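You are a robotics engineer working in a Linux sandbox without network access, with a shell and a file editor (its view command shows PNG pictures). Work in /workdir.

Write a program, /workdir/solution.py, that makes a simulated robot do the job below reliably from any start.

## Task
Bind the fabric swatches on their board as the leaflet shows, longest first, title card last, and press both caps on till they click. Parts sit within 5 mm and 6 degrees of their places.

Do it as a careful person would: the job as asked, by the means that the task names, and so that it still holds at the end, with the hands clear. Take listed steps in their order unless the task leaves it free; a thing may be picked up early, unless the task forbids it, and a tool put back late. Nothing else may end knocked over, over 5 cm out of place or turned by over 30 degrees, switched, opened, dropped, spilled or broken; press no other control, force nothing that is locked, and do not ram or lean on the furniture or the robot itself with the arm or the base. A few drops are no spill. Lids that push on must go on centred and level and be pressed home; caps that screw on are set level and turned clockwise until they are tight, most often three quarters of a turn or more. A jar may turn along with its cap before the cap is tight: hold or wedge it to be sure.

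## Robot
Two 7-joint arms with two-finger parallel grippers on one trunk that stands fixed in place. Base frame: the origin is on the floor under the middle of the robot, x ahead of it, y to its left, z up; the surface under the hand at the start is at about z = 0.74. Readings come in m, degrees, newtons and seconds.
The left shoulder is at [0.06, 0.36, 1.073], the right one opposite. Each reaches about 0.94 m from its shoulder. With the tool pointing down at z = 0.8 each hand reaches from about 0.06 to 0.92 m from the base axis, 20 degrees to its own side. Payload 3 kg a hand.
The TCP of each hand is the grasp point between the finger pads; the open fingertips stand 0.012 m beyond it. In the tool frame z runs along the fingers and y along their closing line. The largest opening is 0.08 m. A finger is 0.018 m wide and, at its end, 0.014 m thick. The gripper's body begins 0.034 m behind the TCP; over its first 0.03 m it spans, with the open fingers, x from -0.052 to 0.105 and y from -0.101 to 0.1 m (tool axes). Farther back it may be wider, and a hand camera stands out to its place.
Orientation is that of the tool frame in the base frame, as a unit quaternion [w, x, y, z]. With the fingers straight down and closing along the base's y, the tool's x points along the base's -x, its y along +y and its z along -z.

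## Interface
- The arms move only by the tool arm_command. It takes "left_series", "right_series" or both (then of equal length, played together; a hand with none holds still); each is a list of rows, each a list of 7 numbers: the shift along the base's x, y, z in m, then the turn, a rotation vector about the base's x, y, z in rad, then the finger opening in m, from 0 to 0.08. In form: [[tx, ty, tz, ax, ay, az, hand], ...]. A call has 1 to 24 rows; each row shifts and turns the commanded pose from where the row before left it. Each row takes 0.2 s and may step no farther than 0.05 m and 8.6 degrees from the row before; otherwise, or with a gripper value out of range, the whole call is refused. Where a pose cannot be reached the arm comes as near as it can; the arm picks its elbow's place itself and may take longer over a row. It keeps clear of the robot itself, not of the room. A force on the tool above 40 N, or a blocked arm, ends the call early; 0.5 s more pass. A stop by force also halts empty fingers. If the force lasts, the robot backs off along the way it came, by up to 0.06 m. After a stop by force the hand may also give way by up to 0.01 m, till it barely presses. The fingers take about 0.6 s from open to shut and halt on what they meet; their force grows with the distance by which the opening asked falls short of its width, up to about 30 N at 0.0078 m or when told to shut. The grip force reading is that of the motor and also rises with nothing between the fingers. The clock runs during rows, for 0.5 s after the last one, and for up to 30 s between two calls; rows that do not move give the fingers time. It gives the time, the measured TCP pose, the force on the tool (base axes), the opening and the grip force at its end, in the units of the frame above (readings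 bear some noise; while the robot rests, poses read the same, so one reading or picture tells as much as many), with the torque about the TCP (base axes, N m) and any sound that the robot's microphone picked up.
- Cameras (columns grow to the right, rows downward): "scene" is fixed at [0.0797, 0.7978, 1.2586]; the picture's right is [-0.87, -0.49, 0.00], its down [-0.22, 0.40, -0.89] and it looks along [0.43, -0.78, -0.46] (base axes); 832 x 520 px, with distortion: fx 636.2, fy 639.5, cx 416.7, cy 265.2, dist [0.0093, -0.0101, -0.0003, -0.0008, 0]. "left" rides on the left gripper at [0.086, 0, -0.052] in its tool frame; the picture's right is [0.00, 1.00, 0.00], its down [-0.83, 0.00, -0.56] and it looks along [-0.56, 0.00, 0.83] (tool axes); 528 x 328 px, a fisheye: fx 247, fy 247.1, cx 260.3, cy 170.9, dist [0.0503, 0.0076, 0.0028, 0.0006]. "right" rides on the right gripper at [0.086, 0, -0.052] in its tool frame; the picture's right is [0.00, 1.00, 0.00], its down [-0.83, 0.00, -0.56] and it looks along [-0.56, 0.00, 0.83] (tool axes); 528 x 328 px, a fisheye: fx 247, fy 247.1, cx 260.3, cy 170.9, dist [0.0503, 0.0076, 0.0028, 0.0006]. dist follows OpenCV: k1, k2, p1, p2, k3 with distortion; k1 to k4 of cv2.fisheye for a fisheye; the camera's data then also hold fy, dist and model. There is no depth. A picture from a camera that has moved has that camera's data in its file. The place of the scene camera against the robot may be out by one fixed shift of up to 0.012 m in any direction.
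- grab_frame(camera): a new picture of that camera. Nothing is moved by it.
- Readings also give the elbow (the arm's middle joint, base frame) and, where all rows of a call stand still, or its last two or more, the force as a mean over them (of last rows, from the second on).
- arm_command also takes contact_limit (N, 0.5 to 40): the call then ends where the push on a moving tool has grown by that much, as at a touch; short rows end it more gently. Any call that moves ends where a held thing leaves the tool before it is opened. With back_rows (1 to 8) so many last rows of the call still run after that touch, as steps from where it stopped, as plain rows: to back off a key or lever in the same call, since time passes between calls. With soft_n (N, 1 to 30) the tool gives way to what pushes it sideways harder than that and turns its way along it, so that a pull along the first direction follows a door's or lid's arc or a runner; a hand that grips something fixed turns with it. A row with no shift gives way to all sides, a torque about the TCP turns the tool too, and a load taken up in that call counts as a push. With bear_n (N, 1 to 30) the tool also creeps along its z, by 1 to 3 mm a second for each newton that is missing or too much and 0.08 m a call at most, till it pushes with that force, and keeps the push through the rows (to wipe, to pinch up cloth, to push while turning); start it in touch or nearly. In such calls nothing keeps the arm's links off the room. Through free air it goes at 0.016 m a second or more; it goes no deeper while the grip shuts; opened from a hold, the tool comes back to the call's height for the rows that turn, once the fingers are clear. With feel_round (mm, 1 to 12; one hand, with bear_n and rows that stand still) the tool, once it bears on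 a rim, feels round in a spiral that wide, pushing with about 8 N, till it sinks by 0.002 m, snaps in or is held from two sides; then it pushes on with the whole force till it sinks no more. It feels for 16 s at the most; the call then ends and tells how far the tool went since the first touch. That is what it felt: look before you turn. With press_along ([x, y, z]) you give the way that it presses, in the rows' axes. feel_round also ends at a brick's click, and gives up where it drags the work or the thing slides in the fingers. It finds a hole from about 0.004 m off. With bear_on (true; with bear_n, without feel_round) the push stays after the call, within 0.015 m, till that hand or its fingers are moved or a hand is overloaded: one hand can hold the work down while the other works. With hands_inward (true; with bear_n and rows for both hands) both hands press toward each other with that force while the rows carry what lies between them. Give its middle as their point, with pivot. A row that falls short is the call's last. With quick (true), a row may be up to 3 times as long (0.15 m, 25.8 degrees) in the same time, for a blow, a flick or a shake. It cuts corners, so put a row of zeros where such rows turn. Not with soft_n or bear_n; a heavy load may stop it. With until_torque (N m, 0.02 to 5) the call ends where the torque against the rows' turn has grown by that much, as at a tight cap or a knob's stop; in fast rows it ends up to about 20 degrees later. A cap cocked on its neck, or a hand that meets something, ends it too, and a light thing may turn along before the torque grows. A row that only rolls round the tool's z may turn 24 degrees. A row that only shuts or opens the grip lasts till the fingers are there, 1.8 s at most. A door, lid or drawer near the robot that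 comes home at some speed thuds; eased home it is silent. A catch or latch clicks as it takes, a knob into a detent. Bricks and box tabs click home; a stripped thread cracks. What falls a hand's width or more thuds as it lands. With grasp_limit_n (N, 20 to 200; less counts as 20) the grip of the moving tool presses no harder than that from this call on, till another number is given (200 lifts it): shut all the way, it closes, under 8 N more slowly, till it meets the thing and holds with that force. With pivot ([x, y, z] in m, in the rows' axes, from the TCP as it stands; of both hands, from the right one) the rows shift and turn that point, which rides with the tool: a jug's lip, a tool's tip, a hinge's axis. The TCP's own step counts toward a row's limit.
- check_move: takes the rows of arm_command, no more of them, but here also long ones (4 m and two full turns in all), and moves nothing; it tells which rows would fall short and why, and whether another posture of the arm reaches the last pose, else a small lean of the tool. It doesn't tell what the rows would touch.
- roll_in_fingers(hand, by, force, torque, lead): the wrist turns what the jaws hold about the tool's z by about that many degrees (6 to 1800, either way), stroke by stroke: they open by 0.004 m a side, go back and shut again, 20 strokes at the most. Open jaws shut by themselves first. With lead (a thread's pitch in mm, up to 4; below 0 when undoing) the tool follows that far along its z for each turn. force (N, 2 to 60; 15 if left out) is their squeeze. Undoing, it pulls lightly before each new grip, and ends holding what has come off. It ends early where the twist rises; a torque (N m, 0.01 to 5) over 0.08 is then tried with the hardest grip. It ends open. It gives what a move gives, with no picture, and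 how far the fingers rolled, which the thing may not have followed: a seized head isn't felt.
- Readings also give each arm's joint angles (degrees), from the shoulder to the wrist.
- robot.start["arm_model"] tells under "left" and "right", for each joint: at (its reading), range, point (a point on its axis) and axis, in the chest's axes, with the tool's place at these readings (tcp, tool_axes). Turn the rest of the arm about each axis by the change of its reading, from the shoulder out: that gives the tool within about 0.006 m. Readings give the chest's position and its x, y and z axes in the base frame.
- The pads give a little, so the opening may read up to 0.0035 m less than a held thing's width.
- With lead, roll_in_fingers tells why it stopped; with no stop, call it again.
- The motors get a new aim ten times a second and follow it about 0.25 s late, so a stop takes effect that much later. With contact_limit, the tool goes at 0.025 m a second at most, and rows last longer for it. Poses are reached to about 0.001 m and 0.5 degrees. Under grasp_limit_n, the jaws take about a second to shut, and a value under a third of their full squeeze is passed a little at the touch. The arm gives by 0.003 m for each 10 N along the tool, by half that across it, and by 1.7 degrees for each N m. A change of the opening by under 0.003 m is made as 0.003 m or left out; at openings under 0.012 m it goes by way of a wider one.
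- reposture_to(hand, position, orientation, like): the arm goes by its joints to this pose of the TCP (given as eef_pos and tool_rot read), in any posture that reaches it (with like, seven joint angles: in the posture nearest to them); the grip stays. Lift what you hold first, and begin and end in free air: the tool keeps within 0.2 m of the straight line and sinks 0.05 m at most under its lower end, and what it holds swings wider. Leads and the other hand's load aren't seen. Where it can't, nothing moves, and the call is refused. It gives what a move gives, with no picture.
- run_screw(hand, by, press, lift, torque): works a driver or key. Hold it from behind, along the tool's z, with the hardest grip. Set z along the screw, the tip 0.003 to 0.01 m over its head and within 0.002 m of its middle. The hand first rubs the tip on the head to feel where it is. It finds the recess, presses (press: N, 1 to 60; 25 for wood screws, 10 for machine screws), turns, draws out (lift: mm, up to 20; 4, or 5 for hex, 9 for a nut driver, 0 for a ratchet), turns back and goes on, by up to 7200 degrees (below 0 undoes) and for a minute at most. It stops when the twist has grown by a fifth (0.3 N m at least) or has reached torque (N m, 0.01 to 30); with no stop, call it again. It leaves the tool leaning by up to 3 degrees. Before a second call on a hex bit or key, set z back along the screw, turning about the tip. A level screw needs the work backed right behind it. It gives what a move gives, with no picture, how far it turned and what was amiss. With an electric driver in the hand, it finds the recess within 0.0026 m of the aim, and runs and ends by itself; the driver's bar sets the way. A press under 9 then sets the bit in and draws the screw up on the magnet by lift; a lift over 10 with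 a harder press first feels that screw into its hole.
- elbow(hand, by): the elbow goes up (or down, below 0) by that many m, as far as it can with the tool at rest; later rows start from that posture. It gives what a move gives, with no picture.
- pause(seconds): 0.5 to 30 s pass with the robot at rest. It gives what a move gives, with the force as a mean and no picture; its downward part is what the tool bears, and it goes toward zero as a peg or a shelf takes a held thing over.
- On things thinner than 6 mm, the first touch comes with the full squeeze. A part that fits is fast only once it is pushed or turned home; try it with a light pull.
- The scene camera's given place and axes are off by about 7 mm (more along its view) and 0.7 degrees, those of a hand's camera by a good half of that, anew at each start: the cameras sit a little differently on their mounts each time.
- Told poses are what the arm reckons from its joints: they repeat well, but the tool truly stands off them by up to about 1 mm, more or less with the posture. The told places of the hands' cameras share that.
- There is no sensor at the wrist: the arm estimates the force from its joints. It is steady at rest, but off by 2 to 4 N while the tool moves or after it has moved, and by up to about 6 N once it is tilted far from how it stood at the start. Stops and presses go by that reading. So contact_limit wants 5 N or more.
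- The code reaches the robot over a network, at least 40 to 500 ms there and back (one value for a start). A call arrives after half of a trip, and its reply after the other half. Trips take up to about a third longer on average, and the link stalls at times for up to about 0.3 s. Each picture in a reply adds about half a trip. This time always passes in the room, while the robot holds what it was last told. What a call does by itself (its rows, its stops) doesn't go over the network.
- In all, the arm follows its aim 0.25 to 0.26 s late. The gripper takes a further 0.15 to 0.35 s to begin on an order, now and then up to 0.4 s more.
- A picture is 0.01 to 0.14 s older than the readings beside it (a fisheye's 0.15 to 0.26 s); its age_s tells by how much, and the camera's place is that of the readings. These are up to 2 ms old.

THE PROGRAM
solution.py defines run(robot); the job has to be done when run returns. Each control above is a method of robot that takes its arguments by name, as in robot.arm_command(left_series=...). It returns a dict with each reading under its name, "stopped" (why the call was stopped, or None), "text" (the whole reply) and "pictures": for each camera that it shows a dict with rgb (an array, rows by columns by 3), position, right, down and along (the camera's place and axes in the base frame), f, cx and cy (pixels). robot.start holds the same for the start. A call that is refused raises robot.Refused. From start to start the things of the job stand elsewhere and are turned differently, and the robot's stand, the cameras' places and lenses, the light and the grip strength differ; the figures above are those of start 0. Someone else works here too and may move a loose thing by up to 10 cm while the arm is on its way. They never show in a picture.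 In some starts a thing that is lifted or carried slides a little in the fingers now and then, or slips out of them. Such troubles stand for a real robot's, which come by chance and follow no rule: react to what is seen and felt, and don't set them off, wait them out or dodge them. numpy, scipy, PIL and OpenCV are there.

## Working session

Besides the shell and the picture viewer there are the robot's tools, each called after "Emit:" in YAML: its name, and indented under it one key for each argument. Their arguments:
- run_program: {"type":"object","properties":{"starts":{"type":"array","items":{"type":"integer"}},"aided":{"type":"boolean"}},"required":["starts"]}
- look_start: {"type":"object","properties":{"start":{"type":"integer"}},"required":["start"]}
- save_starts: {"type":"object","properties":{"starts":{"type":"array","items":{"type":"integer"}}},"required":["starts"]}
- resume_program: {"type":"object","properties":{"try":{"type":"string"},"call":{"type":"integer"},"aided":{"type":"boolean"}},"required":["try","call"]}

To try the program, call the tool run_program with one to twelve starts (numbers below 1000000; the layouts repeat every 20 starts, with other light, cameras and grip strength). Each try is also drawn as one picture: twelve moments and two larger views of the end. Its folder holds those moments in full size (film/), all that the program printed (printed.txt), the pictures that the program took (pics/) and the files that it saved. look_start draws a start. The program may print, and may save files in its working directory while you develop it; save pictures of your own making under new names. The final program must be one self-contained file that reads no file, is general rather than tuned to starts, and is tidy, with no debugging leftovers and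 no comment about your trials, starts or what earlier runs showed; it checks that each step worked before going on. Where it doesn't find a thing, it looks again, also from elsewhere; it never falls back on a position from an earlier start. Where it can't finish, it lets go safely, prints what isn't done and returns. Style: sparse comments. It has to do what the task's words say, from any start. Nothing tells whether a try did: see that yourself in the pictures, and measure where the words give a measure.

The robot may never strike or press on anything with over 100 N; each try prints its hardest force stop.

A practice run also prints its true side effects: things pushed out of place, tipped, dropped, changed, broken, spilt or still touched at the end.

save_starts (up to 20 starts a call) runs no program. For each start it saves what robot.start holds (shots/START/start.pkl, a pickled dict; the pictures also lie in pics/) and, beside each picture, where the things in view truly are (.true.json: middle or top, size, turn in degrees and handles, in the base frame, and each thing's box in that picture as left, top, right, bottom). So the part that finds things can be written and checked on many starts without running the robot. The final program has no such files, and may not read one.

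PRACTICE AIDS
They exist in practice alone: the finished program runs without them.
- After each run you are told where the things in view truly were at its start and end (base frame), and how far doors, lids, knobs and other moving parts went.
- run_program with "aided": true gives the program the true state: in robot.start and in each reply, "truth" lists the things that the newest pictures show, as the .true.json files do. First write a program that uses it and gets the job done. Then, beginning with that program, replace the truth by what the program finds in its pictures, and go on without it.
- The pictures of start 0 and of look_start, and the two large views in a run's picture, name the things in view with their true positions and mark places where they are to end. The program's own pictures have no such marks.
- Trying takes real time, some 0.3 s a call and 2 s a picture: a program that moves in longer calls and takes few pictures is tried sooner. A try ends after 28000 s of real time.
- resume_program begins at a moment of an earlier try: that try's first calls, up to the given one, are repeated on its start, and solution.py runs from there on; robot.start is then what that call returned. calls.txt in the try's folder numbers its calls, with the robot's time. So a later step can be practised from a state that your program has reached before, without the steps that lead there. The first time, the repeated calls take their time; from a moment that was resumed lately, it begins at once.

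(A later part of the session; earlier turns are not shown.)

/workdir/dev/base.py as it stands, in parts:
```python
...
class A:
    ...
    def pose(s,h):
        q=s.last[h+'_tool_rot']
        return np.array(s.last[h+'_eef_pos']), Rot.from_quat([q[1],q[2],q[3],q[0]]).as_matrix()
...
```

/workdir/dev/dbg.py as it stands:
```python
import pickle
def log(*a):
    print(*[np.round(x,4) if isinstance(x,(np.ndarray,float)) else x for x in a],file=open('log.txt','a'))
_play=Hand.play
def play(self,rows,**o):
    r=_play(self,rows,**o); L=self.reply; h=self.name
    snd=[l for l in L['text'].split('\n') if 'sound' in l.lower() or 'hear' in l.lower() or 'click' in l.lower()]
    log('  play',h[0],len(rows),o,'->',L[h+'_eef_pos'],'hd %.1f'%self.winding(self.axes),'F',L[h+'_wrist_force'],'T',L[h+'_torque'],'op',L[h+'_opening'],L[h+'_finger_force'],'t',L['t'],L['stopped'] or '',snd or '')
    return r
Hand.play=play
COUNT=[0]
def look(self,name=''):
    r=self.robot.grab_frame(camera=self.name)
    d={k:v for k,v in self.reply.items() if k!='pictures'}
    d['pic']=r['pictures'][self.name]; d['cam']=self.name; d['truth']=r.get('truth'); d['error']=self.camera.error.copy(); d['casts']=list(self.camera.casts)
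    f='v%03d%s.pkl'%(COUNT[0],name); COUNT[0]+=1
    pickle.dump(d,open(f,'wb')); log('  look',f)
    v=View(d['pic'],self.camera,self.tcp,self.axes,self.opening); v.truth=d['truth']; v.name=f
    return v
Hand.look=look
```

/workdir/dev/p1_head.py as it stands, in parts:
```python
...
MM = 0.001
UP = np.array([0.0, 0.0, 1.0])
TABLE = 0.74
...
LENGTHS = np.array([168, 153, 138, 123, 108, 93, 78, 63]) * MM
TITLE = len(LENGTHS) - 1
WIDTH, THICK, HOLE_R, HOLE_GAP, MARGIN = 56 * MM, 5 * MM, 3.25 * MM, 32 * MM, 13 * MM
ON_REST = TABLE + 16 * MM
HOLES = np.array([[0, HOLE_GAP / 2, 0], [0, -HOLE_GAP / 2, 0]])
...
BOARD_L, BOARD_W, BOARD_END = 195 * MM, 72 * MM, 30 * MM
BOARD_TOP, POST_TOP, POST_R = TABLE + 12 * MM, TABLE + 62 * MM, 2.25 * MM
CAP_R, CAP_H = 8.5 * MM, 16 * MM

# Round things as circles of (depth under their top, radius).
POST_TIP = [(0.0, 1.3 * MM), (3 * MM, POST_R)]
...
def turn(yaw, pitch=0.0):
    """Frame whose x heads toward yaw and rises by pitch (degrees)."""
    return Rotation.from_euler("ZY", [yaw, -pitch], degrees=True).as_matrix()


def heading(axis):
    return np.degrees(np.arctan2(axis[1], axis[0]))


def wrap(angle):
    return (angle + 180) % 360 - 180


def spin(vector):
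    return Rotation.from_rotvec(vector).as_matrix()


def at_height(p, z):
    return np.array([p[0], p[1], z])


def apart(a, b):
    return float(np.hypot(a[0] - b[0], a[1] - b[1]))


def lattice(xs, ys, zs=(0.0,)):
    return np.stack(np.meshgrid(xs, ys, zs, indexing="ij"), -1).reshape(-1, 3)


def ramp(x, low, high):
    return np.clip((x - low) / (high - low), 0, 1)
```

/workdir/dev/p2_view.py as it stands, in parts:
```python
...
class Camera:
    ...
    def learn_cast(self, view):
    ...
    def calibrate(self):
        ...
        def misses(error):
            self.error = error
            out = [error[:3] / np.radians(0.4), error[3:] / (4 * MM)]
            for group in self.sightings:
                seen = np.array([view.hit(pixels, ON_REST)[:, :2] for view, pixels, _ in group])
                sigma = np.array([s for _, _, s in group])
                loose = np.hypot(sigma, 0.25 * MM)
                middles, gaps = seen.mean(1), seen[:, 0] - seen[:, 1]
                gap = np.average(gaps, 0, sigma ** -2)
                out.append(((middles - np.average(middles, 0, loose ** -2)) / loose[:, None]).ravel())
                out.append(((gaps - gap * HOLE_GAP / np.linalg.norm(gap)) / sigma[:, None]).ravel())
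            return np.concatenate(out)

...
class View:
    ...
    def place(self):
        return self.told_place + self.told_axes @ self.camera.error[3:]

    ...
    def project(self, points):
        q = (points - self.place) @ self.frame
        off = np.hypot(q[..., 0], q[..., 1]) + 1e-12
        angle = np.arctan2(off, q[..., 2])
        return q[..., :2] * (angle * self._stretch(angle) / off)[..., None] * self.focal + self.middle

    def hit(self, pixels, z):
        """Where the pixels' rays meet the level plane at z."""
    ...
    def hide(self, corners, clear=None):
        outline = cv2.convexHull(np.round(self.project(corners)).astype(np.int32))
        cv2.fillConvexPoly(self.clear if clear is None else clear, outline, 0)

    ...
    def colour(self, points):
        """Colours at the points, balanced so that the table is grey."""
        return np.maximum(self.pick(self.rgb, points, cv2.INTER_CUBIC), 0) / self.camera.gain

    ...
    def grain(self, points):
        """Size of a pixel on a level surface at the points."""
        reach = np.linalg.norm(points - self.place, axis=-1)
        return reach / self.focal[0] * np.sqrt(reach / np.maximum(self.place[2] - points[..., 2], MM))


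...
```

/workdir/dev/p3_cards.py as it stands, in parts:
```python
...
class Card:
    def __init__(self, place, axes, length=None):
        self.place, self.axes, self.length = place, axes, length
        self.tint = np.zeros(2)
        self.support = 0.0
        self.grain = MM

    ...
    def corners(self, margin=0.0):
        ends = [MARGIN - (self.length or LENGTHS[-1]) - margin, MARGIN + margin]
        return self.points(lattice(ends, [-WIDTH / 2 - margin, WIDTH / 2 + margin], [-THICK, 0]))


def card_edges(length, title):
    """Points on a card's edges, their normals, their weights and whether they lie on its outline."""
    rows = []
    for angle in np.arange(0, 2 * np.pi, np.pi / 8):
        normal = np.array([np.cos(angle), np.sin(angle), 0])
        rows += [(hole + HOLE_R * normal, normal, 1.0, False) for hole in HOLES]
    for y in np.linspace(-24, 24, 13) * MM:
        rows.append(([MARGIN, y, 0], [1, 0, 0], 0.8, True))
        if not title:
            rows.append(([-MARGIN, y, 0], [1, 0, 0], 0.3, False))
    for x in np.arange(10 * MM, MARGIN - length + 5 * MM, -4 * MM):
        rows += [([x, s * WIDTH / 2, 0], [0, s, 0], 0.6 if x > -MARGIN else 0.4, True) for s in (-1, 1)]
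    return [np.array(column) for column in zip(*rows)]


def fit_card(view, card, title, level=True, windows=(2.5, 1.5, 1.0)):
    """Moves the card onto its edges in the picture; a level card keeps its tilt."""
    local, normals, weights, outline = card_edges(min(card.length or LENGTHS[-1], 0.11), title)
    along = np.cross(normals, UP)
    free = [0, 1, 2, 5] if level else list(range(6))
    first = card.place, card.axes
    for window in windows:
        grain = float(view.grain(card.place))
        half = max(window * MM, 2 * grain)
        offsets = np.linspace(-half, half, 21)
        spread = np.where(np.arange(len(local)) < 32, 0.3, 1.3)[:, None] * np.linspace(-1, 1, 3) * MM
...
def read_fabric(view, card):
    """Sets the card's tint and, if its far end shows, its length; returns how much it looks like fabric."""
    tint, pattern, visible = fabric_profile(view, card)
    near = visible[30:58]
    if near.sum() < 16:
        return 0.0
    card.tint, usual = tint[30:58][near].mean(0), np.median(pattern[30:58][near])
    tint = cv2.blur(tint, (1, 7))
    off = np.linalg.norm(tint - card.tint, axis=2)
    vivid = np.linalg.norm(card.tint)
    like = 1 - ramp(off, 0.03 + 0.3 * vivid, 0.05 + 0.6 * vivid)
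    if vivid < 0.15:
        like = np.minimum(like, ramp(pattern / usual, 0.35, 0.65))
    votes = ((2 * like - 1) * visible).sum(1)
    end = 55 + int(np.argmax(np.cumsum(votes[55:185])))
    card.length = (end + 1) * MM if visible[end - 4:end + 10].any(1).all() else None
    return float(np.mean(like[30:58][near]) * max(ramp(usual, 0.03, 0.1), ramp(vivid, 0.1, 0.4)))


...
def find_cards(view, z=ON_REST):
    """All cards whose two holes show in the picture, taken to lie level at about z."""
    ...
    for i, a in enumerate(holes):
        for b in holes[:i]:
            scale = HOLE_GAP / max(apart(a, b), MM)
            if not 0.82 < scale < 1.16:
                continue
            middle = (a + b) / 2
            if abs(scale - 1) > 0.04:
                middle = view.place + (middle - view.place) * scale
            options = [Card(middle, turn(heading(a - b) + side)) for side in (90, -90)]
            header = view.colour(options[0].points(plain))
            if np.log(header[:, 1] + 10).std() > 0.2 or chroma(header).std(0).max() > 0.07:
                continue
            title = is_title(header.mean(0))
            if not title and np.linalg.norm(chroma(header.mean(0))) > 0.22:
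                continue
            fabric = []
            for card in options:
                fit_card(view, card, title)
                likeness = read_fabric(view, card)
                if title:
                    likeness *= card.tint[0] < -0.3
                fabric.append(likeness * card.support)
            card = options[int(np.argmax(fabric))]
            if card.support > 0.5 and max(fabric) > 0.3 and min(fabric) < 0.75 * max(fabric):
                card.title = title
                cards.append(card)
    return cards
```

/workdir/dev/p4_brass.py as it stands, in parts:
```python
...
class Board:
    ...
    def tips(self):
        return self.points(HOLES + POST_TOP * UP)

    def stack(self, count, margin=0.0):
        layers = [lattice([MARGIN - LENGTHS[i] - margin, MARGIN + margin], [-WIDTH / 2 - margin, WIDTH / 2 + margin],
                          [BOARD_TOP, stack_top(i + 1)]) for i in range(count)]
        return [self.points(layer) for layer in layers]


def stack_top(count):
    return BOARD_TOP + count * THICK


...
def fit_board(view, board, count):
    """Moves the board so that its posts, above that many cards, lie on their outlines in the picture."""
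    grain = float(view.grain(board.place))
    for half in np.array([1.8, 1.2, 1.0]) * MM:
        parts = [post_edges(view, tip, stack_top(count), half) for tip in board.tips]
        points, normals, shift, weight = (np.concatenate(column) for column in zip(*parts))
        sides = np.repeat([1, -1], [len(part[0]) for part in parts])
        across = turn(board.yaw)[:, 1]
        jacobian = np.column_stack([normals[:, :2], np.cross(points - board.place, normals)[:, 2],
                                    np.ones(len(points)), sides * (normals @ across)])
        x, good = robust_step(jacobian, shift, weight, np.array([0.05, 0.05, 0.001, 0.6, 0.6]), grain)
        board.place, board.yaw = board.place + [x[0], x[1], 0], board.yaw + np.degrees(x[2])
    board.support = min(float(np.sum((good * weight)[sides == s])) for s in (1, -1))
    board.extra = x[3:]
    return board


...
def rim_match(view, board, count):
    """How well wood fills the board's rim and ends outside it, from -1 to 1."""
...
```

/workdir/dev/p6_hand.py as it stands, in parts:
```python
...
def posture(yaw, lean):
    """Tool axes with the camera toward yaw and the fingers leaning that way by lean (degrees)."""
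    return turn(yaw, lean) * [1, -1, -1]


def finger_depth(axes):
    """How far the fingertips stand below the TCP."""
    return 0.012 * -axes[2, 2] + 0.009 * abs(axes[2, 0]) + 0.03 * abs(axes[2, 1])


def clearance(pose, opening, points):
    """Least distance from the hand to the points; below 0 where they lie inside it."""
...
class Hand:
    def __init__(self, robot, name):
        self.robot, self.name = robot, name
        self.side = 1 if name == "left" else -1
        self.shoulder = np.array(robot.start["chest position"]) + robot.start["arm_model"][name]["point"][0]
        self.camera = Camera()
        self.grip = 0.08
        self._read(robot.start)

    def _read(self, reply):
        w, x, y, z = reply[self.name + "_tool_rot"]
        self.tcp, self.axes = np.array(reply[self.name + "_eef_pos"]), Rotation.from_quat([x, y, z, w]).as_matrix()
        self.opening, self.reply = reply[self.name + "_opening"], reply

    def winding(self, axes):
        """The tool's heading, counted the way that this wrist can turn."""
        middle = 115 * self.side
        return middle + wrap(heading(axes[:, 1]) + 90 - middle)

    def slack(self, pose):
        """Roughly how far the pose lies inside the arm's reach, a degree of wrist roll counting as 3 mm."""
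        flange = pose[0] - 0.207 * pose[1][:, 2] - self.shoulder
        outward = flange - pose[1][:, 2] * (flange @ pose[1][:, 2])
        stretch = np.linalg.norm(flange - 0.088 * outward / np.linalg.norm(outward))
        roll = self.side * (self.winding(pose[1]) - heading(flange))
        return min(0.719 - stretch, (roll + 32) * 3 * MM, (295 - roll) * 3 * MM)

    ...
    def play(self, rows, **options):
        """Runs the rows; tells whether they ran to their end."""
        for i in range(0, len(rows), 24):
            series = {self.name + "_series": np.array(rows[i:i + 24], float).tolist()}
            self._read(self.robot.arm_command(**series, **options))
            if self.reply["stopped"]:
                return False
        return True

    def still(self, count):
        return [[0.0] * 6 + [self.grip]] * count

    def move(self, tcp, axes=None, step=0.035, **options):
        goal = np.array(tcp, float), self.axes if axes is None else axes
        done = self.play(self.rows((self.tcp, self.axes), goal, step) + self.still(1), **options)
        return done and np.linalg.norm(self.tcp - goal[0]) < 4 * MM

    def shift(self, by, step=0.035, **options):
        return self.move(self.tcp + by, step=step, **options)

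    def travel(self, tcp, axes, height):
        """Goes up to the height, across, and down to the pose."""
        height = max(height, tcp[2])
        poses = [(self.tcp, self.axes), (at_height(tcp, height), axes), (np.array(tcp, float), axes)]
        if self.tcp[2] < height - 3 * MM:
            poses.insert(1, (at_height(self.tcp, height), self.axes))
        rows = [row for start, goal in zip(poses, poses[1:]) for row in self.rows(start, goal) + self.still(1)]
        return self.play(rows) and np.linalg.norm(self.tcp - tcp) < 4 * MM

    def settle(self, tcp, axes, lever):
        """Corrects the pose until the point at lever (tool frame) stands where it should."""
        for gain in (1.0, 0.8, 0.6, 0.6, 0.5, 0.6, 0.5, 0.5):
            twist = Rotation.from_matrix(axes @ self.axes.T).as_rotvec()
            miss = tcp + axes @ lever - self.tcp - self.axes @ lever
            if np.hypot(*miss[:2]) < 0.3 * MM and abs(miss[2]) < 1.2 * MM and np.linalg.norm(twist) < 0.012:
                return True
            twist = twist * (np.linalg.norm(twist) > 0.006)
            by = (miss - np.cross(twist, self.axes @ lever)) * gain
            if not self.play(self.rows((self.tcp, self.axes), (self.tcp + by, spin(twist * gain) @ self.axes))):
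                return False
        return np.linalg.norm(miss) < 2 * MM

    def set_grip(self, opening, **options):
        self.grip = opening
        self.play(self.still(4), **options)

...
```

View /tmp/m.png

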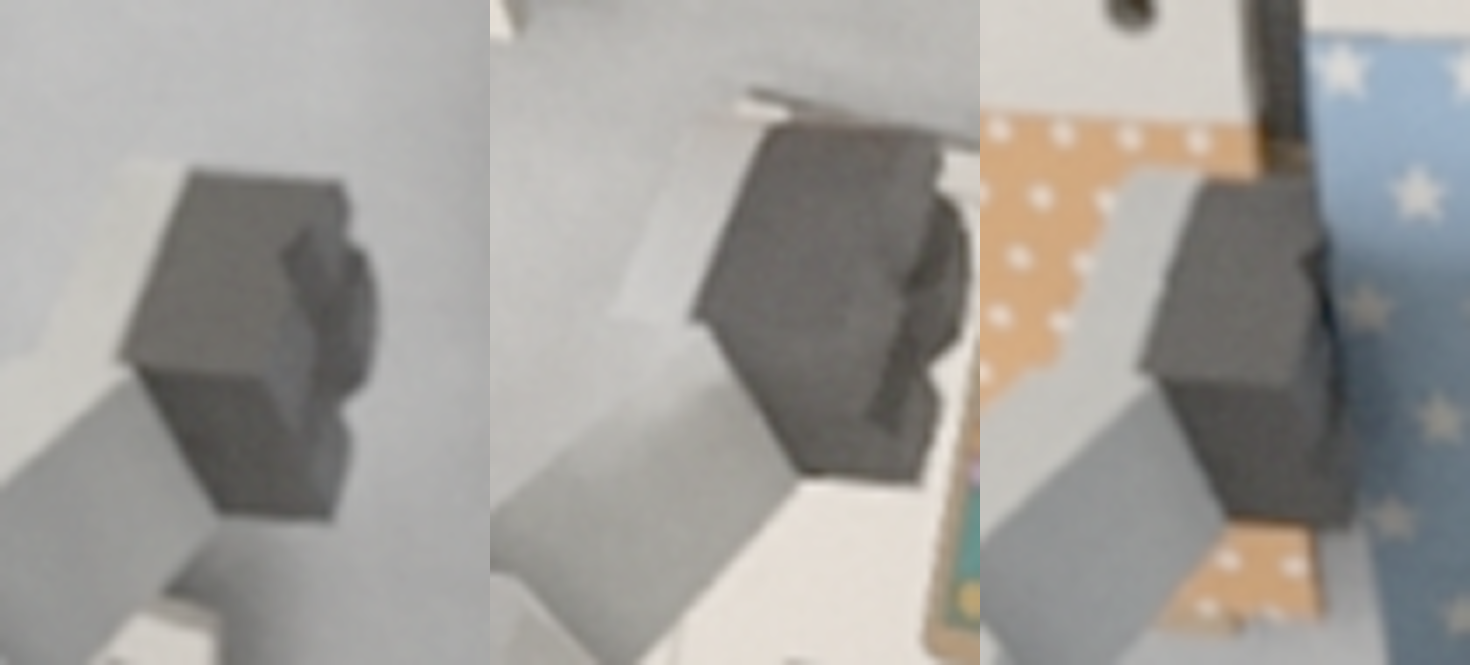

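```bash
cd /workdir; python3 - <<'E'
s=open('dev/p6_hand.py').read()
s=s.replace('''        self.grip = 0.08
        self._read(robot.start)
''','''        self.grip = 0.08
        self.parked = False
        self._read(robot.start)
''')
s=s.replace('''            self._read(self.robot.arm_command(**series, **options))
            if self.reply["stopped"]:
                return False
''','''            self._read(self.robot.arm_command(**series, **options))
            self.parked = False
            if self.reply["stopped"] or "out of reach" in self.reply["text"]:
                return False
''')
a=s.index('    def travel('); b=s.index('    def settle(')
s=s[:a]+'''    def _hop(self, tcp, axes, height):
        poses = [(self.tcp, self.axes), (at_height(tcp, height), axes)]
        if self.tcp[2] < height - 3 * MM:
            poses.insert(1, (at_height(self.tcp, height), self.axes))
        if tcp[2] < height:
            poses.append((tcp, axes))
        rows = [row for start, goal in zip(poses, poses[1:]) for row in self.rows(start, goal) + self.still(1)]
        return self.play(rows) and np.linalg.norm(self.tcp - tcp) < 4 * MM

    def travel(self, tcp, axes):
        """Goes over everything on the table to the pose; a wound-up arm is straightened on the way."""
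        tcp, height = np.array(tcp, float), max(CARRY, tcp[2])
        if self._hop(tcp, axes, height):
            return True
        if self.reply["stopped"]:
            return False
        self.park(straighten=True)
        return self._hop(tcp, axes, height)

    @property
    def wound_up(self):
        joints = self.reply[self.name + "_joint angles"]
        return abs(joints[0]) > 75 or abs(joints[2]) > 65 or abs(joints[4]) > 125

    def park(self, straighten=False):
        if self.parked and not straighten:
            return
        tcp, axes = np.array([0.58, 0.44 * self.side, 0.92]), posture(35 * self.side, 5)
        if not self._hop(tcp, axes, tcp[2]) or straighten or self.wound_up:
            x, y, z, w = Rotation.from_matrix(axes).as_quat()
            try:
                self._read(self.robot.reposture_to(hand=self.name, position=tcp.tolist(), orientation=[w, x, y, z],
                                                   like=[-9, 8, 0, 135, 0, 35, -150]))
            except self.robot.Refused:
                return
        self.parked = True

'''+s[b:]
open('dev/p6_hand.py','w').write(s)
s=open('dev/p1_head.py').read()
s=s.replace('''# Round things as''','''CARRY = TABLE + 0.1

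# Round things as''')
open('dev/p1_head.py','w').write(s)

s=open('dev/p3_cards.py').read()
s=s.replace('''    def __init__(self, place, axes, length=None):
        self.place, self.axes, self.length = place, axes, length
''','''    def __init__(self, place, axes, length=None, title=False):
        self.place, self.axes, self.length, self.title = place, axes, length, title
''')
s=s.replace('def fit_card(view, card, title, level=True,','def fit_card(view, card, level=True,')
s=s.replace('0.11), title)','0.11), card.title)')
s=s.replace('''            options = [Card(middle, turn(heading(a - b) + side)) for side in (90, -90)]
            header = view.colour(options[0].points(plain))
''','''            header = view.colour(middle + plain @ turn(heading(a - b) + 90).T)
''')
s=s.replace('''            fabric = []
            for card in options:
                fit_card(view, card, title)
''','''            options, fabric = [Card(middle, turn(heading(a - b) + side), title=title) for side in (90, -90)], []
            for card in options:
                fit_card(view, card)
''')
s=s.replace('''                card.title = title
''','')
s=s.replace('''    card.length = (end + 1) * MM if visible''','''    card.length = (end + (5 if vivid < 0.15 else 1)) * MM if visible''')
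s=s.replace('''def card_edges(''','''    def moved(self, place, axes):
        return Card(place, axes, self.length, self.title)


def card_edges(''').replace('''[-THICK, 0]))


    def moved''','''[-THICK, 0]))

    def moved''')
open('dev/p3_cards.py','w').write(s)
E
cat > dev/p7_job.py <<'E'
# ---------------------------------------------------------------- the job

class Stuck(Exception):
    pass


def tool_pose(held, place, axes):
    """Pose of the hand that puts a held card (tool frame) at the given pose."""
    tool = axes @ held.axes.T
    return place - tool @ held.place, tool


def outline_points(x0, x1, half_width, z, step=6 * MM):
    xs, ys = np.linspace(x0, x1, int((x1 - x0) / step) + 2), np.linspace(-half_width, half_width, int(2 * half_width / step) + 2)
    return lattice(xs, ys, z)


def column_points(top, radius):
    angles = np.arange(0, 2 * np.pi, np.pi / 8)
    rim = radius * np.stack([np.cos(angles), np.sin(angles), 0 * angles], 1)
    return (top + rim - np.arange(0, top[2] - TABLE, 6 * MM)[:, None, None] * UP).reshape(-1, 3)


class Scene:
    """Where the things were last seen, and how far the work has got."""

    def __init__(self):
        self.cards, self.tints, self.rests = [], [], []
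        self.board, self.bound = None, 0
        self.caps, self.capped = [], []

    def obstacles(self, card=None, cap=None):
        board, parts = self.board, []
        for other in self.cards[self.bound:]:
            if other is not card:
                parts.append(other.points(outline_points(MARGIN - other.length, MARGIN, WIDTH / 2, [-THICK, 0])))
        for rest in self.rests:
            parts.append(rest.points(outline_points(-0.055, 0.055, 0.014, [-THICK])))
        parts.append(board.points(outline_points(BOARD_END - BOARD_L, BOARD_END, BOARD_W / 2, [BOARD_TOP])))
        for i in range(self.bound):
            parts.append(board.points(outline_points(MARGIN - LENGTHS[i], MARGIN, WIDTH / 2, [stack_top(i + 1)])))
        parts += [column_points(tip, POST_R) for tip in board.tips]
        parts += [column_points(top, CAP_R) for top in self.caps if top is not cap]
        parts += [column_points(at_height(board.tips[i], CAP_HOME), CAP_R) for i in self.capped]
        return np.vstack(parts)

    def backdrop(self, y):
        """The leaning leaflet, taken to stand right behind the farthest thing."""
        ends = [card.corners() for card in self.cards] + [top[None] + [CAP_R, 0, 0] for top in self.caps]
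        ends.append(self.board.points(lattice([BOARD_END - BOARD_L, BOARD_END], [-BOARD_W / 2, BOARD_W / 2])))
        self.far = max(getattr(self, "far", 0), np.vstack(ends)[:, 0].max())
        points = lattice([self.far + 12 * MM], y + np.arange(-0.2, 0.2, 0.01), np.arange(TABLE, TABLE + 0.26, 0.008))
        points[:, 0] += 0.5 * (points[:, 2] - TABLE)
        return points

    def which(self, card):
        """Index of a card that was seen again."""
        if card.title:
            return TITLE
        return int(np.argmin([np.linalg.norm(card.tint - tint) for tint in self.tints[:TITLE]]))

    def note_cards(self, view):
        """Updates the loose cards that show in the picture and returns their indices."""
        best = {}
        for card in find_cards(view):
            index = self.which(card)
            if index >= self.bound and np.linalg.norm(card.tint - self.tints[index]) < 0.25:
                card.length = LENGTHS[index]
                if index not in best or card.support > best[index].support:
                    best[index] = card
        for index, card in best.items():
            self.cards[index] = come_to_rest(view, card)
        return set(best)


def come_to_rest(view, card):
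    """The card with its tilt, or level at the height of the rest or the table where it lies so."""
    free = fit_card(view, card.moved(card.place, card.axes), level=False)
    if free.tilt > 4 and free.support > card.support + 0.05 and view.grain(card.place) < 0.8 * MM:
        return free
    for z in (ON_REST, TABLE + THICK):
        if abs(card.place[2] - z) < 5.5 * MM * min(view.grain(card.place) / MM + 0.1, 1):
            return card.moved(view.hit(view.project(card.place), z), card.axes)
    return card


def rank_cards(sightings):
    """The cards in binding order with their tints, or None if some are missing."""
    groups = []
    for card in sorted(sightings, key=lambda card: card.grain):
        near = [g for g in groups if apart(g[0].level, card.level) < 0.02 and np.linalg.norm(g[0].tint - card.tint) < 0.25]
        near[0].append(card) if near else groups.append([card])
    cost = np.ones((len(LENGTHS), len(groups)))
    for j, group in enumerate(groups):
        lengths = [card.length for card in group if card.length]
        if group[0].title:
            cost[TITLE, j] = 0.01 * group[0].grain
        elif lengths:
            cost[:TITLE, j] = abs(LENGTHS[:TITLE] - np.median(lengths))
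    rows, cols = linear_sum_assignment(cost ** 2)
    if len(rows) < len(LENGTHS) or cost[rows, cols].max() > 9 * MM:
        return None
    cards = [Card(groups[j][0].level, groups[j][0].axes, LENGTHS[i], i == TITLE) for i, j in zip(rows, cols)]
    tints = [np.median([card.tint for card in groups[j]], 0) for j in cols]
    if min(np.linalg.norm(a - b) for i, a in enumerate(tints[:TITLE]) for b in tints[:i]) < 0.05:
        return None
    return cards, tints


class Job:
    def __init__(self, robot):
        self.hands = [Hand(robot, "left"), Hand(robot, "right")]
        self.scene = Scene()

    def make_room(self, hand):
        for other in self.hands:
            if other is not hand:
                other.park()
        if hand.wound_up:
            hand.park(straighten=True)

    # ------------------------------------------------------------ looking

    def overview(self, hand, x, y, z=0.93):
        hand.travel([x, y, z], posture(180, 0))
        return hand.look()

    def calibrate(self, hand, views):
        """Looks at one card from several sides to learn how the camera sits on the hand."""
        cards = [card for view in views for card in cards_on_rests(view)]
        if not cards:
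            return False
        card = min(cards, key=lambda card: apart(card.level, [0.65, 0.25 * hand.side]))
        for yaw, lean, back, z in ((180, 0, -0.03, 0.0), (90, 10, 0.03, 0.0), (10, 20, 0.06, 0.03), (10, 20, 0.0, 0.0)):
            yaw *= hand.side
            tcp = at_height(card.level, CARRY + z - 0.01) - back * turn(yaw)[:, 0] - [0.03 * (lean == 10), 0, 0]
            hand.travel([min(tcp[0], 0.74), *tcp[1:]], posture(yaw, lean))
            views.append(hand.look())
        for _ in range(2):
            hand.camera.sightings = group_sightings(views)
            miss = hand.camera.calibrate()
        sides = [np.ptp([hand.winding(view.axes) for view, _, _ in group]) for group in hand.camera.sightings]
        return miss < 1.5 * MM and max(sides, default=0) > 80

    def survey(self):
        scene, views = self.scene, []
        for hand in self.hands:
            if hand is not self.hands[0]:
                self.make_room(hand)
            for _ in range(3):
                own = [self.overview(hand, x, y * hand.side) for x, y in ((0.46, 0.1), (0.46, 0.34), (0.64, 0.32), (0.63, 0.08))]
                for view in own:
                    hand.camera.learn_cast(view)
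                if self.calibrate(hand, own):
                    break
            views += own
        more = [(hand, x, y * hand.side) for hand in self.hands[::-1]
                for x, y in ((0.42, 0.03), (0.54, 0.18), (0.5, 0.44), (0.7, 0.42), (0.72, 0.2), (0.56, 0.0))]
        sightings = []
        while True:
            for view in views:
                sightings += cards_on_rests(view)
                board = find_board(view, 0)
                if board and (not scene.board or board.grain < 1.3 * scene.board.grain):
                    scene.board = board
            ranked = rank_cards(sightings)
            if ranked and scene.board:
                break
            if not more:
                raise Stuck("the board was not found" if ranked else "not all of the cards were found")
            hand, x, y = more.pop(0)
            self.make_room(hand)
            views = [self.overview(hand, x, y, 0.9)]
        scene.cards, scene.tints = ranked
        scene.rests = [card.moved(card.points([MARGIN - card.length / 2, 0, 0]), card.axes) for card in scene.cards]

    def views_around(self, near, holder=None):
        """Pictures from above a place, then from all round it, then from all over the table."""
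        close = [near[:2] + np.array(step) for step in ((0, 0), (-0.08, 0.07), (-0.08, -0.07), (0.06, -0.07), (0.06, 0.07))]
        wide = sorted(lattice([0.44, 0.57, 0.7], [-0.4, -0.24, -0.08, 0.08, 0.24, 0.4]), key=lambda spot: apart(spot, near))
        for spot in close + wide:
            hand = holder or self.hands[int(spot[1] < 0)]
            axes = hand.axes if holder else posture(180, 0)
            tcp = at_height(spot, 0.9) - (0.11 * turn(hand.winding(axes))[:, 0] if holder else 0)
            tcp[0] = np.clip(tcp[0], 0.42, 0.72)
            while hand.slack((tcp, axes)) < 0.015 and apart(tcp, hand.shoulder) > 0.6:
                tcp[:2] += 0.02 * (hand.shoulder - tcp)[:2]
            self.make_room(hand)
            hand.travel(tcp, axes)
            yield hand.look()

    def seek_card(self, index, near):
        if not any(index in self.scene.note_cards(view) for view in self.views_around(near)):
            raise Stuck(f"card {index + 1} was not found again")

    def seek_board(self, holder=None):
        for view in self.views_around(self.scene.board.place, holder):
            board = find_board(view, self.scene.bound)
            if board:
                self.scene.board = board
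                return
        raise Stuck("the board was not found again")

    # ------------------------------------------------------------ cards

    def board_poses(self, held):
        """Where the hand looks at the posts, hovers over them and lets go of the held card."""
        board, level = self.scene.board, turn(self.scene.board.yaw)
        spots = [[-0.032, 0, POST_TOP + THICK + 0.02], [0, 0, POST_TOP + THICK + 3 * MM], [0, 0, stack_top(self.scene.bound + 1) + MM]]
        look, hover, low = (tool_pose(held, board.points(spot), level) for spot in spots)
        low[0][2] = max(low[0][2], BOARD_TOP + finger_depth(low[1]) + MM)
        return look, hover, low

    def board_room(self, hand, held):
        """Spare reach and clearance with which the hand can thread the held card."""
        poses = self.board_poses(held)
        scene = self.scene
        around = np.vstack([column_points(tip, POST_R) for tip in scene.board.tips] + [scene.backdrop(scene.board.place[1])])
        return min(hand.slack(pose) for pose in poses), clearance(poses[2], 0.068, around)

    def plan_card(self, card):
        """The hand and the hold that suit both where the card lies and the board."""
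        around = np.vstack([self.scene.obstacles(card=card), self.scene.backdrop(card.place[1])])
        around = around[np.linalg.norm(around - card.place, axis=1) < 0.22]
        plans = []
        for lean in (20, 27, 34, 41, 12, 4, -4, -12):
            for back in np.array([35, 29, 43, 52, 64, 80]) * MM:
                if back > card.length - MARGIN - 8 * MM:
                    continue
                grip = card.axes @ posture(0, lean)
                lift = max(2 * MM, TABLE + 0.7 * MM + finger_depth(grip) - card.points([-back, 0, 0])[2])
                pick = card.points([-back, 0, lift]), grip
                held = card.moved(posture(0, lean).T @ [back, 0, -lift], posture(0, lean).T)
                opening, gap = max(((o, clearance(pick, o, around)) for o in (0.072, 0.066, 0.062)),
                                   key=lambda choice: min(choice[1], 4 * MM))
                for hand in self.hands:
                    reach, room = self.board_room(hand, held)
                    reach, room = min(reach, hand.slack(pick), hand.slack((at_height(pick[0], CARRY), grip))), min(room, gap)
                    cost = (abs(lean - 20) / 30 + abs(back - 35 * MM) / 0.03 + lift / (1.5 * MM) - hand.side * card.place[1]
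                            + 2 * ramp(-reach, -0.035, 0) + 3 * ramp(-room, -5 * MM, 0) + 3 * (room < 0) - min(room, 0) / MM)
                    if reach > 2 * MM and room > -4 * MM:
                        plans.append((cost, hand, held, opening))
        for _, hand, held, opening in sorted(plans, key=lambda plan: plan[0])[:1]:
            return hand, held, opening
        return None

    def pick_card(self, index):
        """Takes the card by its edges; returns the hand and the card in its frame, or None to try anew."""
        scene = self.scene
        card = scene.cards[index]
        plan = self.plan_card(card)
        if not plan:
            raise Stuck(f"card {index + 1} is out of reach")
        hand, held, opening = plan
        self.make_room(hand)
        hand.grip = opening
        tcp, axes = tool_pose(held, card.place, card.axes)
        hand.travel(at_height(tcp, CARRY - 0.01), axes)
        for above in (0.028, 0.0):
            if index not in scene.note_cards(hand.look()):
                self.seek_card(index, card.place)
                return None
            old, card = card, scene.cards[index]
            if np.linalg.norm(card.place - old.place) > 8 * MM or np.linalg.norm(card.axes - old.axes) > 0.15:
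                return None
            tcp, axes = tool_pose(held, card.place, card.axes)
            tcp[2] = max(tcp[2], TABLE + finger_depth(axes) + 0.5 * MM)
            if not hand.move(tcp + above * UP, axes, contact_limit=9) and np.linalg.norm(hand.tcp - tcp) > 2.5 * MM:
                return None
        hand.set_grip(0.0, grasp_limit_n=20)
        if abs(hand.opening - WIDTH) > 4 * MM:
            hand.set_grip(opening)
            return None
        held = card.moved((card.place - hand.tcp) @ hand.axes, hand.axes.T @ card.axes)
        hand.move(at_height(hand.tcp, CARRY))
        return hand, held

    def regard(self, hand, held):
        """A new picture, and the held card as it sits in the fingers now (None if it is gone)."""
        view = hand.look()
        if abs(hand.opening - WIDTH) > 6 * MM:
            return view, None
        last = held.moved(hand.tcp + hand.axes @ held.place, hand.axes @ held.axes)
        best = fit_card(view, last.moved(last.place, last.axes), level=False)
        if best.support < 0.75:
            for pitch in (0, -8, 8, -18, 18, -30, 30):
                for slide in lattice([0, -4 * MM, 4 * MM, -9 * MM, 9 * MM], [0], [0, -4 * MM]):
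                    swing = spin(last.axes[:, 1] * np.radians(pitch))
                    guess = last.moved(hand.tcp + swing @ (last.points(slide) - hand.tcp), swing @ last.axes)
                    best = max(best, fit_card(view, guess, level=False), key=lambda card: card.support)
                if best.support > 0.85:
                    break
        if best.support < 0.55:
            return view, held
        view.hide(best.corners(1.5 * MM))
        return view, held.moved((best.place - hand.tcp) @ hand.axes, hand.axes.T @ best.axes)

    def thread_card(self, hand, held):
        """Lowers the held card over the posts; tells whether it is let go on them."""
        scene = self.scene
        _, held = self.regard(hand, held)
        for _ in range(8):
            if not held:
                return False
            hand.travel(*self.board_poses(held)[0])
            view, held = self.regard(hand, held)
            if not held:
                return False
            old, board = scene.board, find_board(view, scene.bound)
            if not board:
                self.seek_board(hand)
                continue
            scene.board = board
            if apart(board.place, old.place) > 0.012 or abs(wrap(board.yaw - old.yaw)) > 8:
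                continue
            for _ in range(3):
                _, hover, low = self.board_poses(held)
                there = hand.move(hover[0] + 3 * MM * UP, hover[1]) and hand.settle(*hover, held.place)
                before, (view, held) = held, self.regard(hand, held)
                steady = held and np.linalg.norm(held.place - before.place) < 0.9 * MM
                if steady or not held or not there:
                    break
            if not steady or not there or rim_match(view, board, scene.bound) < 0.2:
                continue
            hand.move(at_height(hand.tcp, low[0][2]), step=5 * MM, contact_limit=7)
            view, held = self.regard(hand, held)
            if not held:
                return False
            if (hand.tcp + hand.axes @ held.place)[2] < POST_TOP - MM and rim_match(view, board, scene.bound) > 0:
                if hand.reply["stopped"]:
                    hand.shift(MM * UP)
                hand.set_grip(0.068)
                return True
            hand.move(at_height(hand.tcp, hover[0][2] + 0.01))
        raise Stuck("a card would not go over the posts")

    def card_is_home(self, hand):
        scene = self.scene
        hand.move(at_height(hand.tcp, CARRY - 0.01))
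        view = hand.look()
        board = find_board(view, scene.bound + 1) or scene.board
        home = at_height(board.place, stack_top(scene.bound + 1))
        card = fit_card(view, scene.cards[scene.bound].moved(home, turn(board.yaw)), level=False)
        scene.board = board
        return card.support > 0.55 and np.linalg.norm(card.place - home) < 3 * MM and card.tilt < 4

    def bind_card(self):
        index = self.scene.bound
        for _ in range(12):
            picked = self.pick_card(index)
            if not picked:
                continue
            hand, held = picked
            if self.thread_card(hand, held) and self.card_is_home(hand):
                self.scene.bound += 1
                return
            hand.set_grip(0.072)
            self.seek_card(index, hand.tcp)
        raise Stuck(f"card {index + 1} could not be put on the posts")


def cards_on_rests(view):
    cards = find_cards(view)
    for card in cards:
        card.level = view.hit(view.project(card.place), ON_REST)
    return cards


def group_sightings(views):
    groups = []
    for view in views:
        for card in cards_on_rests(view):
            sighting = view, view.project(card.points(HOLES)), 0.25 * card.grain
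            near = [group for place, group in groups if apart(place, card.level) < 0.025]
            near[0].append(sighting) if near else groups.append((card.level, [sighting]))
    return [group for _, group in groups]


E
python3 - <<'E'
s=open('/workdir/dev/p2_view.py').read()
s=s.replace('''        self.error = error


class View''','''        self.error = error
        places = [np.array([view.hit(pixels, ON_REST).mean(0) for view, pixels, _ in group]) for group in self.sightings]
        return float(np.percentile(np.concatenate([np.linalg.norm(p - p.mean(0), axis=1) for p in places]), 90))


class View''')
open('/workdir/dev/p2_view.py','w').write(s)
s=open('/workdir/dev/p4_brass.py').read()
s=s.replace("    board.extra = x[3:]\n","    board.grain = grain\n")
open('/workdir/dev/p4_brass.py','w').write(s)
s=open('/workdir/dev/p1_head.py').read()
s=s.replace("CARRY = TABLE + 0.1\n","CAP_HOME = TABLE + 68 * MM\nCARRY = TABLE + 0.1\n")
open('/workdir/dev/p1_head.py','w').write(s)
E
cat >> dev/dbg.py <<'E'
def trace(cls,name,show=None):
    f=getattr(cls,name)
    def g(self,*a,**k):
        r=f(self,*a,**k)
        log(name.upper(),show(self,r,*a,**k) if show else r)
        return r
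    setattr(cls,name,g)
def r1(x): return np.round(np.asarray(x,float),1).tolist()
def showheld(h):
    if not h: return None
    lean=np.degrees(np.arcsin(np.clip(h.axes[2,0],-1,1)))
    return 'pos',r1(-h.place@h.axes*1000),'lean %.1f'%lean,'roll %.1f'%np.degrees(h.axes[1,2]),'yaw %.1f'%np.degrees(h.axes[1,0])
trace(Job,'calibrate',lambda s,r,h,v:(h.name,r,np.round(np.degrees(h.camera.error[:3]),2).tolist(),r1(h.camera.error[3:]*1000)))
trace(Job,'plan_card',lambda s,r,c:r and (s.scene.bound,r[0].name,showheld(r[1]),r[2],r1(c.place*1000),r1(c.yaw),r1(c.tilt)))
trace(Job,'regard',lambda s,r,*a:showheld(r[1]))
trace(Job,'pick_card',lambda s,r,i:bool(r))
trace(Job,'thread_card'); trace(Job,'card_is_home'); trace(Job,'seek_card'); trace(Job,'seek_board')
trace(Hand,'park',lambda s,r,**k:(s.name,k,[round(x) for x in s.reply[s.name+'_joint angles']]))
_fb=find_board
def find_board(v,c):
    b=_fb(v,c); log('  board',b and (r1(b.place*1000),r1(b.yaw),r1(b.support),r1(b.match),r1(b.score))); return b
E
sed -i "s/L\['stopped'\] or '',snd or ''/(L['stopped'] or '')[:110],snd or '',[l[:160] for l in L['text'].split('\\\\n') if 'out of reach' in l] or '',[round(x) for x in L[h+'_joint angles']]/" dev/dbg.py
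cat > dev/x4.py <<'E'
def run(robot):
    job=Job(robot)
    job.survey()
    while job.scene.bound<8: job.bind_card()
    for h in job.hands: h.park()
    pickle.dump(([h.camera.error for h in job.hands],[h.camera.gain for h in job.hands],job.scene.board.place,job.scene.board.yaw),open('state.pkl','wb'))
E
dev/mk.sh dbg.py x4.py; python3 -c "import ast;ast.parse(open('solution.py').read())"
```

```text
(no output)
```

Emit:
run_program:
  starts: [1]
  aided: true

```text
start 1: the program ran to its end; ended at 294 s after 232 calls; force stops 0; side effects: none; picture: runs/011_start1/film.png
truly, at the start (base frame, m): swatch board middle [0.677, 0.0, 0.771], turned -90.0 degrees; fabric swatch middle [0.58, -0.214, 0.753], turned -79.0 degrees; fabric swatch middle [0.591, 0.302, 0.753], turned -102.0 degrees; fabric swatch middle [0.554, 0.132, 0.753], turned -102.0 degrees; fabric swatch middle [0.614, -0.384, 0.753], turned -79.0 degrees; fabric swatch middle [0.609, 0.387, 0.753], turned -102.0 degrees; fabric swatch middle [0.563, -0.128, 0.753], turned -79.0 degrees; fabric swatch middle [0.572, 0.217, 0.753], turned -102.0 degrees; title card middle [0.597, -0.299, 0.753], turned -79.0 degrees; brass cap middle [0.514, -0.043, 0.748], turned -96.0 degrees; brass cap middle [0.537, -0.001, 0.748], turned -144.0 degrees; card rest middle [0.589, -0.256, 0.745], turned -79.0 degrees; card rest middle [0.582, 0.26, 0.745], turned -102.0 degrees
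truly, at the end (base frame, m): swatch board middle [0.679, 0.0, 0.771], turned -90.0 degrees; fabric swatch middle [0.675, 0.0, 0.754], turned -90.0 degrees; fabric swatch middle [0.684, -0.001, 0.759], turned -89.0 degrees; fabric swatch middle [0.691, -0.001, 0.764], turned -89.0 degrees; fabric swatch middle [0.698, -0.001, 0.769], turned -89.0 degrees; fabric swatch middle [0.706, 0.0, 0.774], turned -89.0 degrees; fabric swatch middle [0.714, -0.001, 0.779], turned -89.0 degrees; fabric swatch middle [0.721, -0.001, 0.784], turned -89.0 degrees; title card middle [0.729, 0.0, 0.789], turned -89.0 degrees; brass cap middle [0.514, -0.043, 0.748], turned -96.0 degrees; brass cap middle [0.537, -0.001, 0.748], turned -144.0 degrees; card rest middle [0.583, 0.262, 0.745], turned -102.0 degrees; card rest middle [0.589, -0.253, 0.745], turned -79.0 degrees; mitten pack middle [0.64, -0.78, 0.748], turned -4.0 degrees; folded bib middle [0.5, -0.78, 0.748], turned 3.0 degrees
```

```bash
cd /workdir; grep -v "^  " runs/011_start1/log.txt | grep -v PARK | cut -c1-170 | head -90; grep -E "stopped|reach" runs/011_start1/log.txt | cut -c1-250
```

```text
CALIBRATE ('left', np.True_, [-0.23, 0.1, 0.15], [-0.4, 0.9, 5.1])
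CALIBRATE ('right', np.True_, [-0.18, 0.15, -0.0], [2.0, -0.8, -7.4])
PLAN_CARD (0, 'right', ('pos', [-35.0, 0.0, 2.0], 'lean 20.0', 'roll -0.0', 'yaw 0.0'), 0.072, [649.9, -200.2, 756.0], 11.1, 0.0)
PICK_CARD True
REGARD ('pos', [-33.9, -0.3, 1.9], 'lean 19.4', 'roll 0.3', 'yaw -0.1')
REGARD ('pos', [-34.2, -0.3, 2.0], 'lean 19.4', 'roll 0.4', 'yaw -0.1')
REGARD ('pos', [-33.9, -0.4, 2.3], 'lean 18.6', 'roll -0.2', 'yaw -0.2')
REGARD ('pos', [-34.1, -0.5, 1.3], 'lean 19.8', 'roll -0.0', 'yaw 0.0')
THREAD_CARD True
CARD_IS_HOME True
PLAN_CARD (1, 'left', ('pos', [-35.0, 0.0, 2.0], 'lean 20.0', 'roll -0.0', 'yaw 0.0'), 0.072, [653.1, 288.7, 756.0], -12.3, 0.0)
PICK_CARD True
REGARD ('pos', [-34.8, 0.4, 0.3], 'lean 19.6', 'roll 1.1', 'yaw -0.3')
REGARD ('pos', [-34.7, -0.1, 0.4], 'lean 19.5', 'roll 1.1', 'yaw -0.5')
REGARD ('pos', [-34.7, 0.2, 1.1], 'lean 19.2', 'roll 1.2', 'yaw -0.6')
REGARD ('pos', [-34.4, 0.3, 0.3], 'lean 20.0', 'roll 1.6', 'yaw -0.5')
THREAD_CARD True
CARD_IS_HOME True
PLAN_CARD (2, 'left', ('pos', [-35.0, 0.0, 2.0], 'lean 20.0', 'roll -0.0', 'yaw 0.0'), 0.072, [607.6, 119.4, 756.0], -12.1, 0.0)
PICK_CARD True
REGARD ('pos', [-35.7, 0.2, 1.2], 'lean 20.1', 'roll 0.9', 'yaw -0.3')
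REGARD ('pos', [-35.7, -0.2, 0.7], 'lean 20.3', 'roll 0.8', 'yaw -0.4')
REGARD ('pos', [-35.2, 0.2, 3.7], 'lean 12.5', 'roll -0.1', 'yaw -0.2')
REGARD ('pos', [-35.3, 0.3, 3.3], 'lean 13.7', 'roll -1.2', 'yaw -0.6')
REGARD ('pos', [-35.5, 0.3, 2.8], 'lean 13.5', 'roll -1.1', 'yaw -0.5')
THREAD_CARD True
CARD_IS_HOME True
PLAN_CARD (3, 'right', ('pos', [-35.0, 0.0, 2.0], 'lean 20.0', 'roll -0.0', 'yaw 0.0'), 0.072, [661.2, -376.8, 756.0], 11.2, 0.0)
PICK_CARD True
REGARD ('pos', [-34.7, -0.2, 2.3], 'lean 19.8', 'roll -0.0', 'yaw -0.7')
REGARD ('pos', [-33.9, -0.3, 4.1], 'lean 12.2', 'roll -0.0', 'yaw 0.0')
REGARD ('pos', [-33.5, -0.3, 4.1], 'lean 12.4', 'roll 0.0', 'yaw 0.1')
REGARD ('pos', [-34.0, -0.4, 3.6], 'lean 12.6', 'roll 0.2', 'yaw 0.1')
THREAD_CARD True
CARD_IS_HOME True
PLAN_CARD (4, 'left', ('pos', [-35.0, 0.0, 2.0], 'lean 20.0', 'roll -0.0', 'yaw 0.0'), 0.072, [648.9, 379.5, 756.0], -12.4, 0.0)
PICK_CARD True
REGARD ('pos', [-35.1, 0.4, 2.5], 'lean 20.3', 'roll -1.1', 'yaw 0.2')
REGARD ('pos', [-35.0, -0.1, 2.1], 'lean 20.2', 'roll -1.4', 'yaw 0.1')
REGARD ('pos', [-35.6, -0.1, 2.6], 'lean 19.8', 'roll -1.1', 'yaw 0.2')
REGARD ('pos', [-35.5, -0.1, 2.1], 'lean 20.5', 'roll -1.8', 'yaw 0.2')
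THREAD_CARD True
CARD_IS_HOME True
PLAN_CARD (5, 'right', ('pos', [-35.0, 0.0, 2.0], 'lean 20.0', 'roll -0.0', 'yaw 0.0'), 0.072, [596.5, -122.3, 756.0], 10.8, 0.0)
PICK_CARD True
REGARD ('pos', [-35.3, -0.6, 1.7], 'lean 19.7', 'roll -4.0', 'yaw 0.0')
REGARD ('pos', [-35.1, -0.9, 1.2], 'lean 19.7', 'roll -3.8', 'yaw 0.0')
REGARD ('pos', [-35.2, -0.7, 2.1], 'lean 18.6', 'roll -4.3', 'yaw -0.2')
REGARD ('pos', [-35.5, -0.5, 1.2], 'lean 19.8', 'roll -4.6', 'yaw 0.0')
THREAD_CARD True
CARD_IS_HOME True
PLAN_CARD (6, 'left', ('pos', [-35.0, 0.0, 2.0], 'lean 20.0', 'roll -0.0', 'yaw 0.0'), 0.072, [596.9, 210.7, 756.0], -12.3, 0.0)
PICK_CARD True
REGARD ('pos', [-36.2, 0.4, 1.4], 'lean 19.9', 'roll -0.6', 'yaw 0.1')
REGARD ('pos', [-35.6, -0.1, 3.3], 'lean 17.0', 'roll -0.7', 'yaw -0.0')
REGARD ('pos', [-36.0, -0.2, 3.4], 'lean 16.8', 'roll -0.7', 'yaw -0.0')
REGARD ('pos', [-35.7, -0.1, 1.1], 'lean 20.3', 'roll -1.0', 'yaw -0.1')
THREAD_CARD True
CARD_IS_HOME True
PLAN_CARD (7, 'right', ('pos', [-35.0, 0.0, 2.0], 'lean 20.0', 'roll -0.0', 'yaw 0.0'), 0.072, [615.9, -298.6, 756.0], 11.0, 0.0)
PICK_CARD True
REGARD ('pos', [-35.7, -0.3, 1.5], 'lean 19.9', 'roll -0.5', 'yaw -0.3')
REGARD ('pos', [-35.6, -0.3, 1.4], 'lean 19.9', 'roll 0.3', 'yaw -0.1')
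REGARD ('pos', [-35.4, -0.4, 2.7], 'lean 18.3', 'roll 0.4', 'yaw -0.1')
REGARD ('pos', [-35.2, -0.4, 2.3], 'lean 18.6', 'roll 0.8', 'yaw -0.2')
THREAD_CARD True
CARD_IS_HOME True
  play l 10 {'contact_limit': 7} -> [0.711, -0.0001, 0.7724] hd -0.4 F [-0.2, 0.8, 3.9] T [-0.05, 0.3, -0.1] op 0.0554 19.4 t 100.1 stopped in row 10 (left hand): the force on the tool changed by as much as was asked; the commanded pose now l   [21, 
  play r 9 {'contact_limit': 7} -> [0.7123, 0.0001, 0.7808] hd 0.1 F [0.1, 0.9, 1.9] T [-0.09, 0.13, 0.07] op 0.0554 18.4 t 163.7 stopped in row 9 (right hand): the force on the tool changed by as much as was asked; the commanded pose now l   [15, 55
  play l 2 {'contact_limit': 9} -> [0.614, 0.3857, 0.759] hd -12.5 F [-1.7, -1.1, 2.5] T [0.11, 0.06, 0.12] op 0.0724 0.0 t 179.9 stopped in row 2 (left hand): the force on the tool changed by as much as was asked; the commanded pose now li   [-17, 3
  play l 8 {'contact_limit': 7} -> [0.7105, -0.0001, 0.7874] hd 0.4 F [1.2, 0.8, 3.9] T [-0.07, 0.28, 0.12] op 0.0554 18.8 t 196.6 stopped in row 8 (left hand): the force on the tool changed by as much as was asked; the commanded pose now li   [32, 5
  play r 7 {'contact_limit': 7} -> [0.712, -0.0011, 0.7931] hd 0.4 F [-0.7, 0.1, 1.6] T [-0.05, 0.01, 0.15] op 0.0554 19.0 t 225.9 stopped in row 6 (right hand): the force on the tool changed by as much as was asked; the commanded pose now l   [14, 5
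  play l 6 {'contact_limit': 7} -> [0.711, -0.0008, 0.7968] hd 0.2 F [0.4, -0.6, 4.2] T [-0.03, 0.12, 0.0] op 0.0554 19.6 t 253.8 stopped in row 6 (left hand): the force on the tool changed by as much as was asked; the commanded pose now li   [34, 50
  play r 5 {'contact_limit': 7} -> [0.7117, -0.0002, 0.8009] hd 0.4 F [2.4, -0.4, 1.4] T [0.18, 0.31, 0.15] op 0.0554 18.7 t 285.3 stopped in row 4 (right hand): the force on the tool changed by as much as was asked; the commanded pose now l   [22, 5
```

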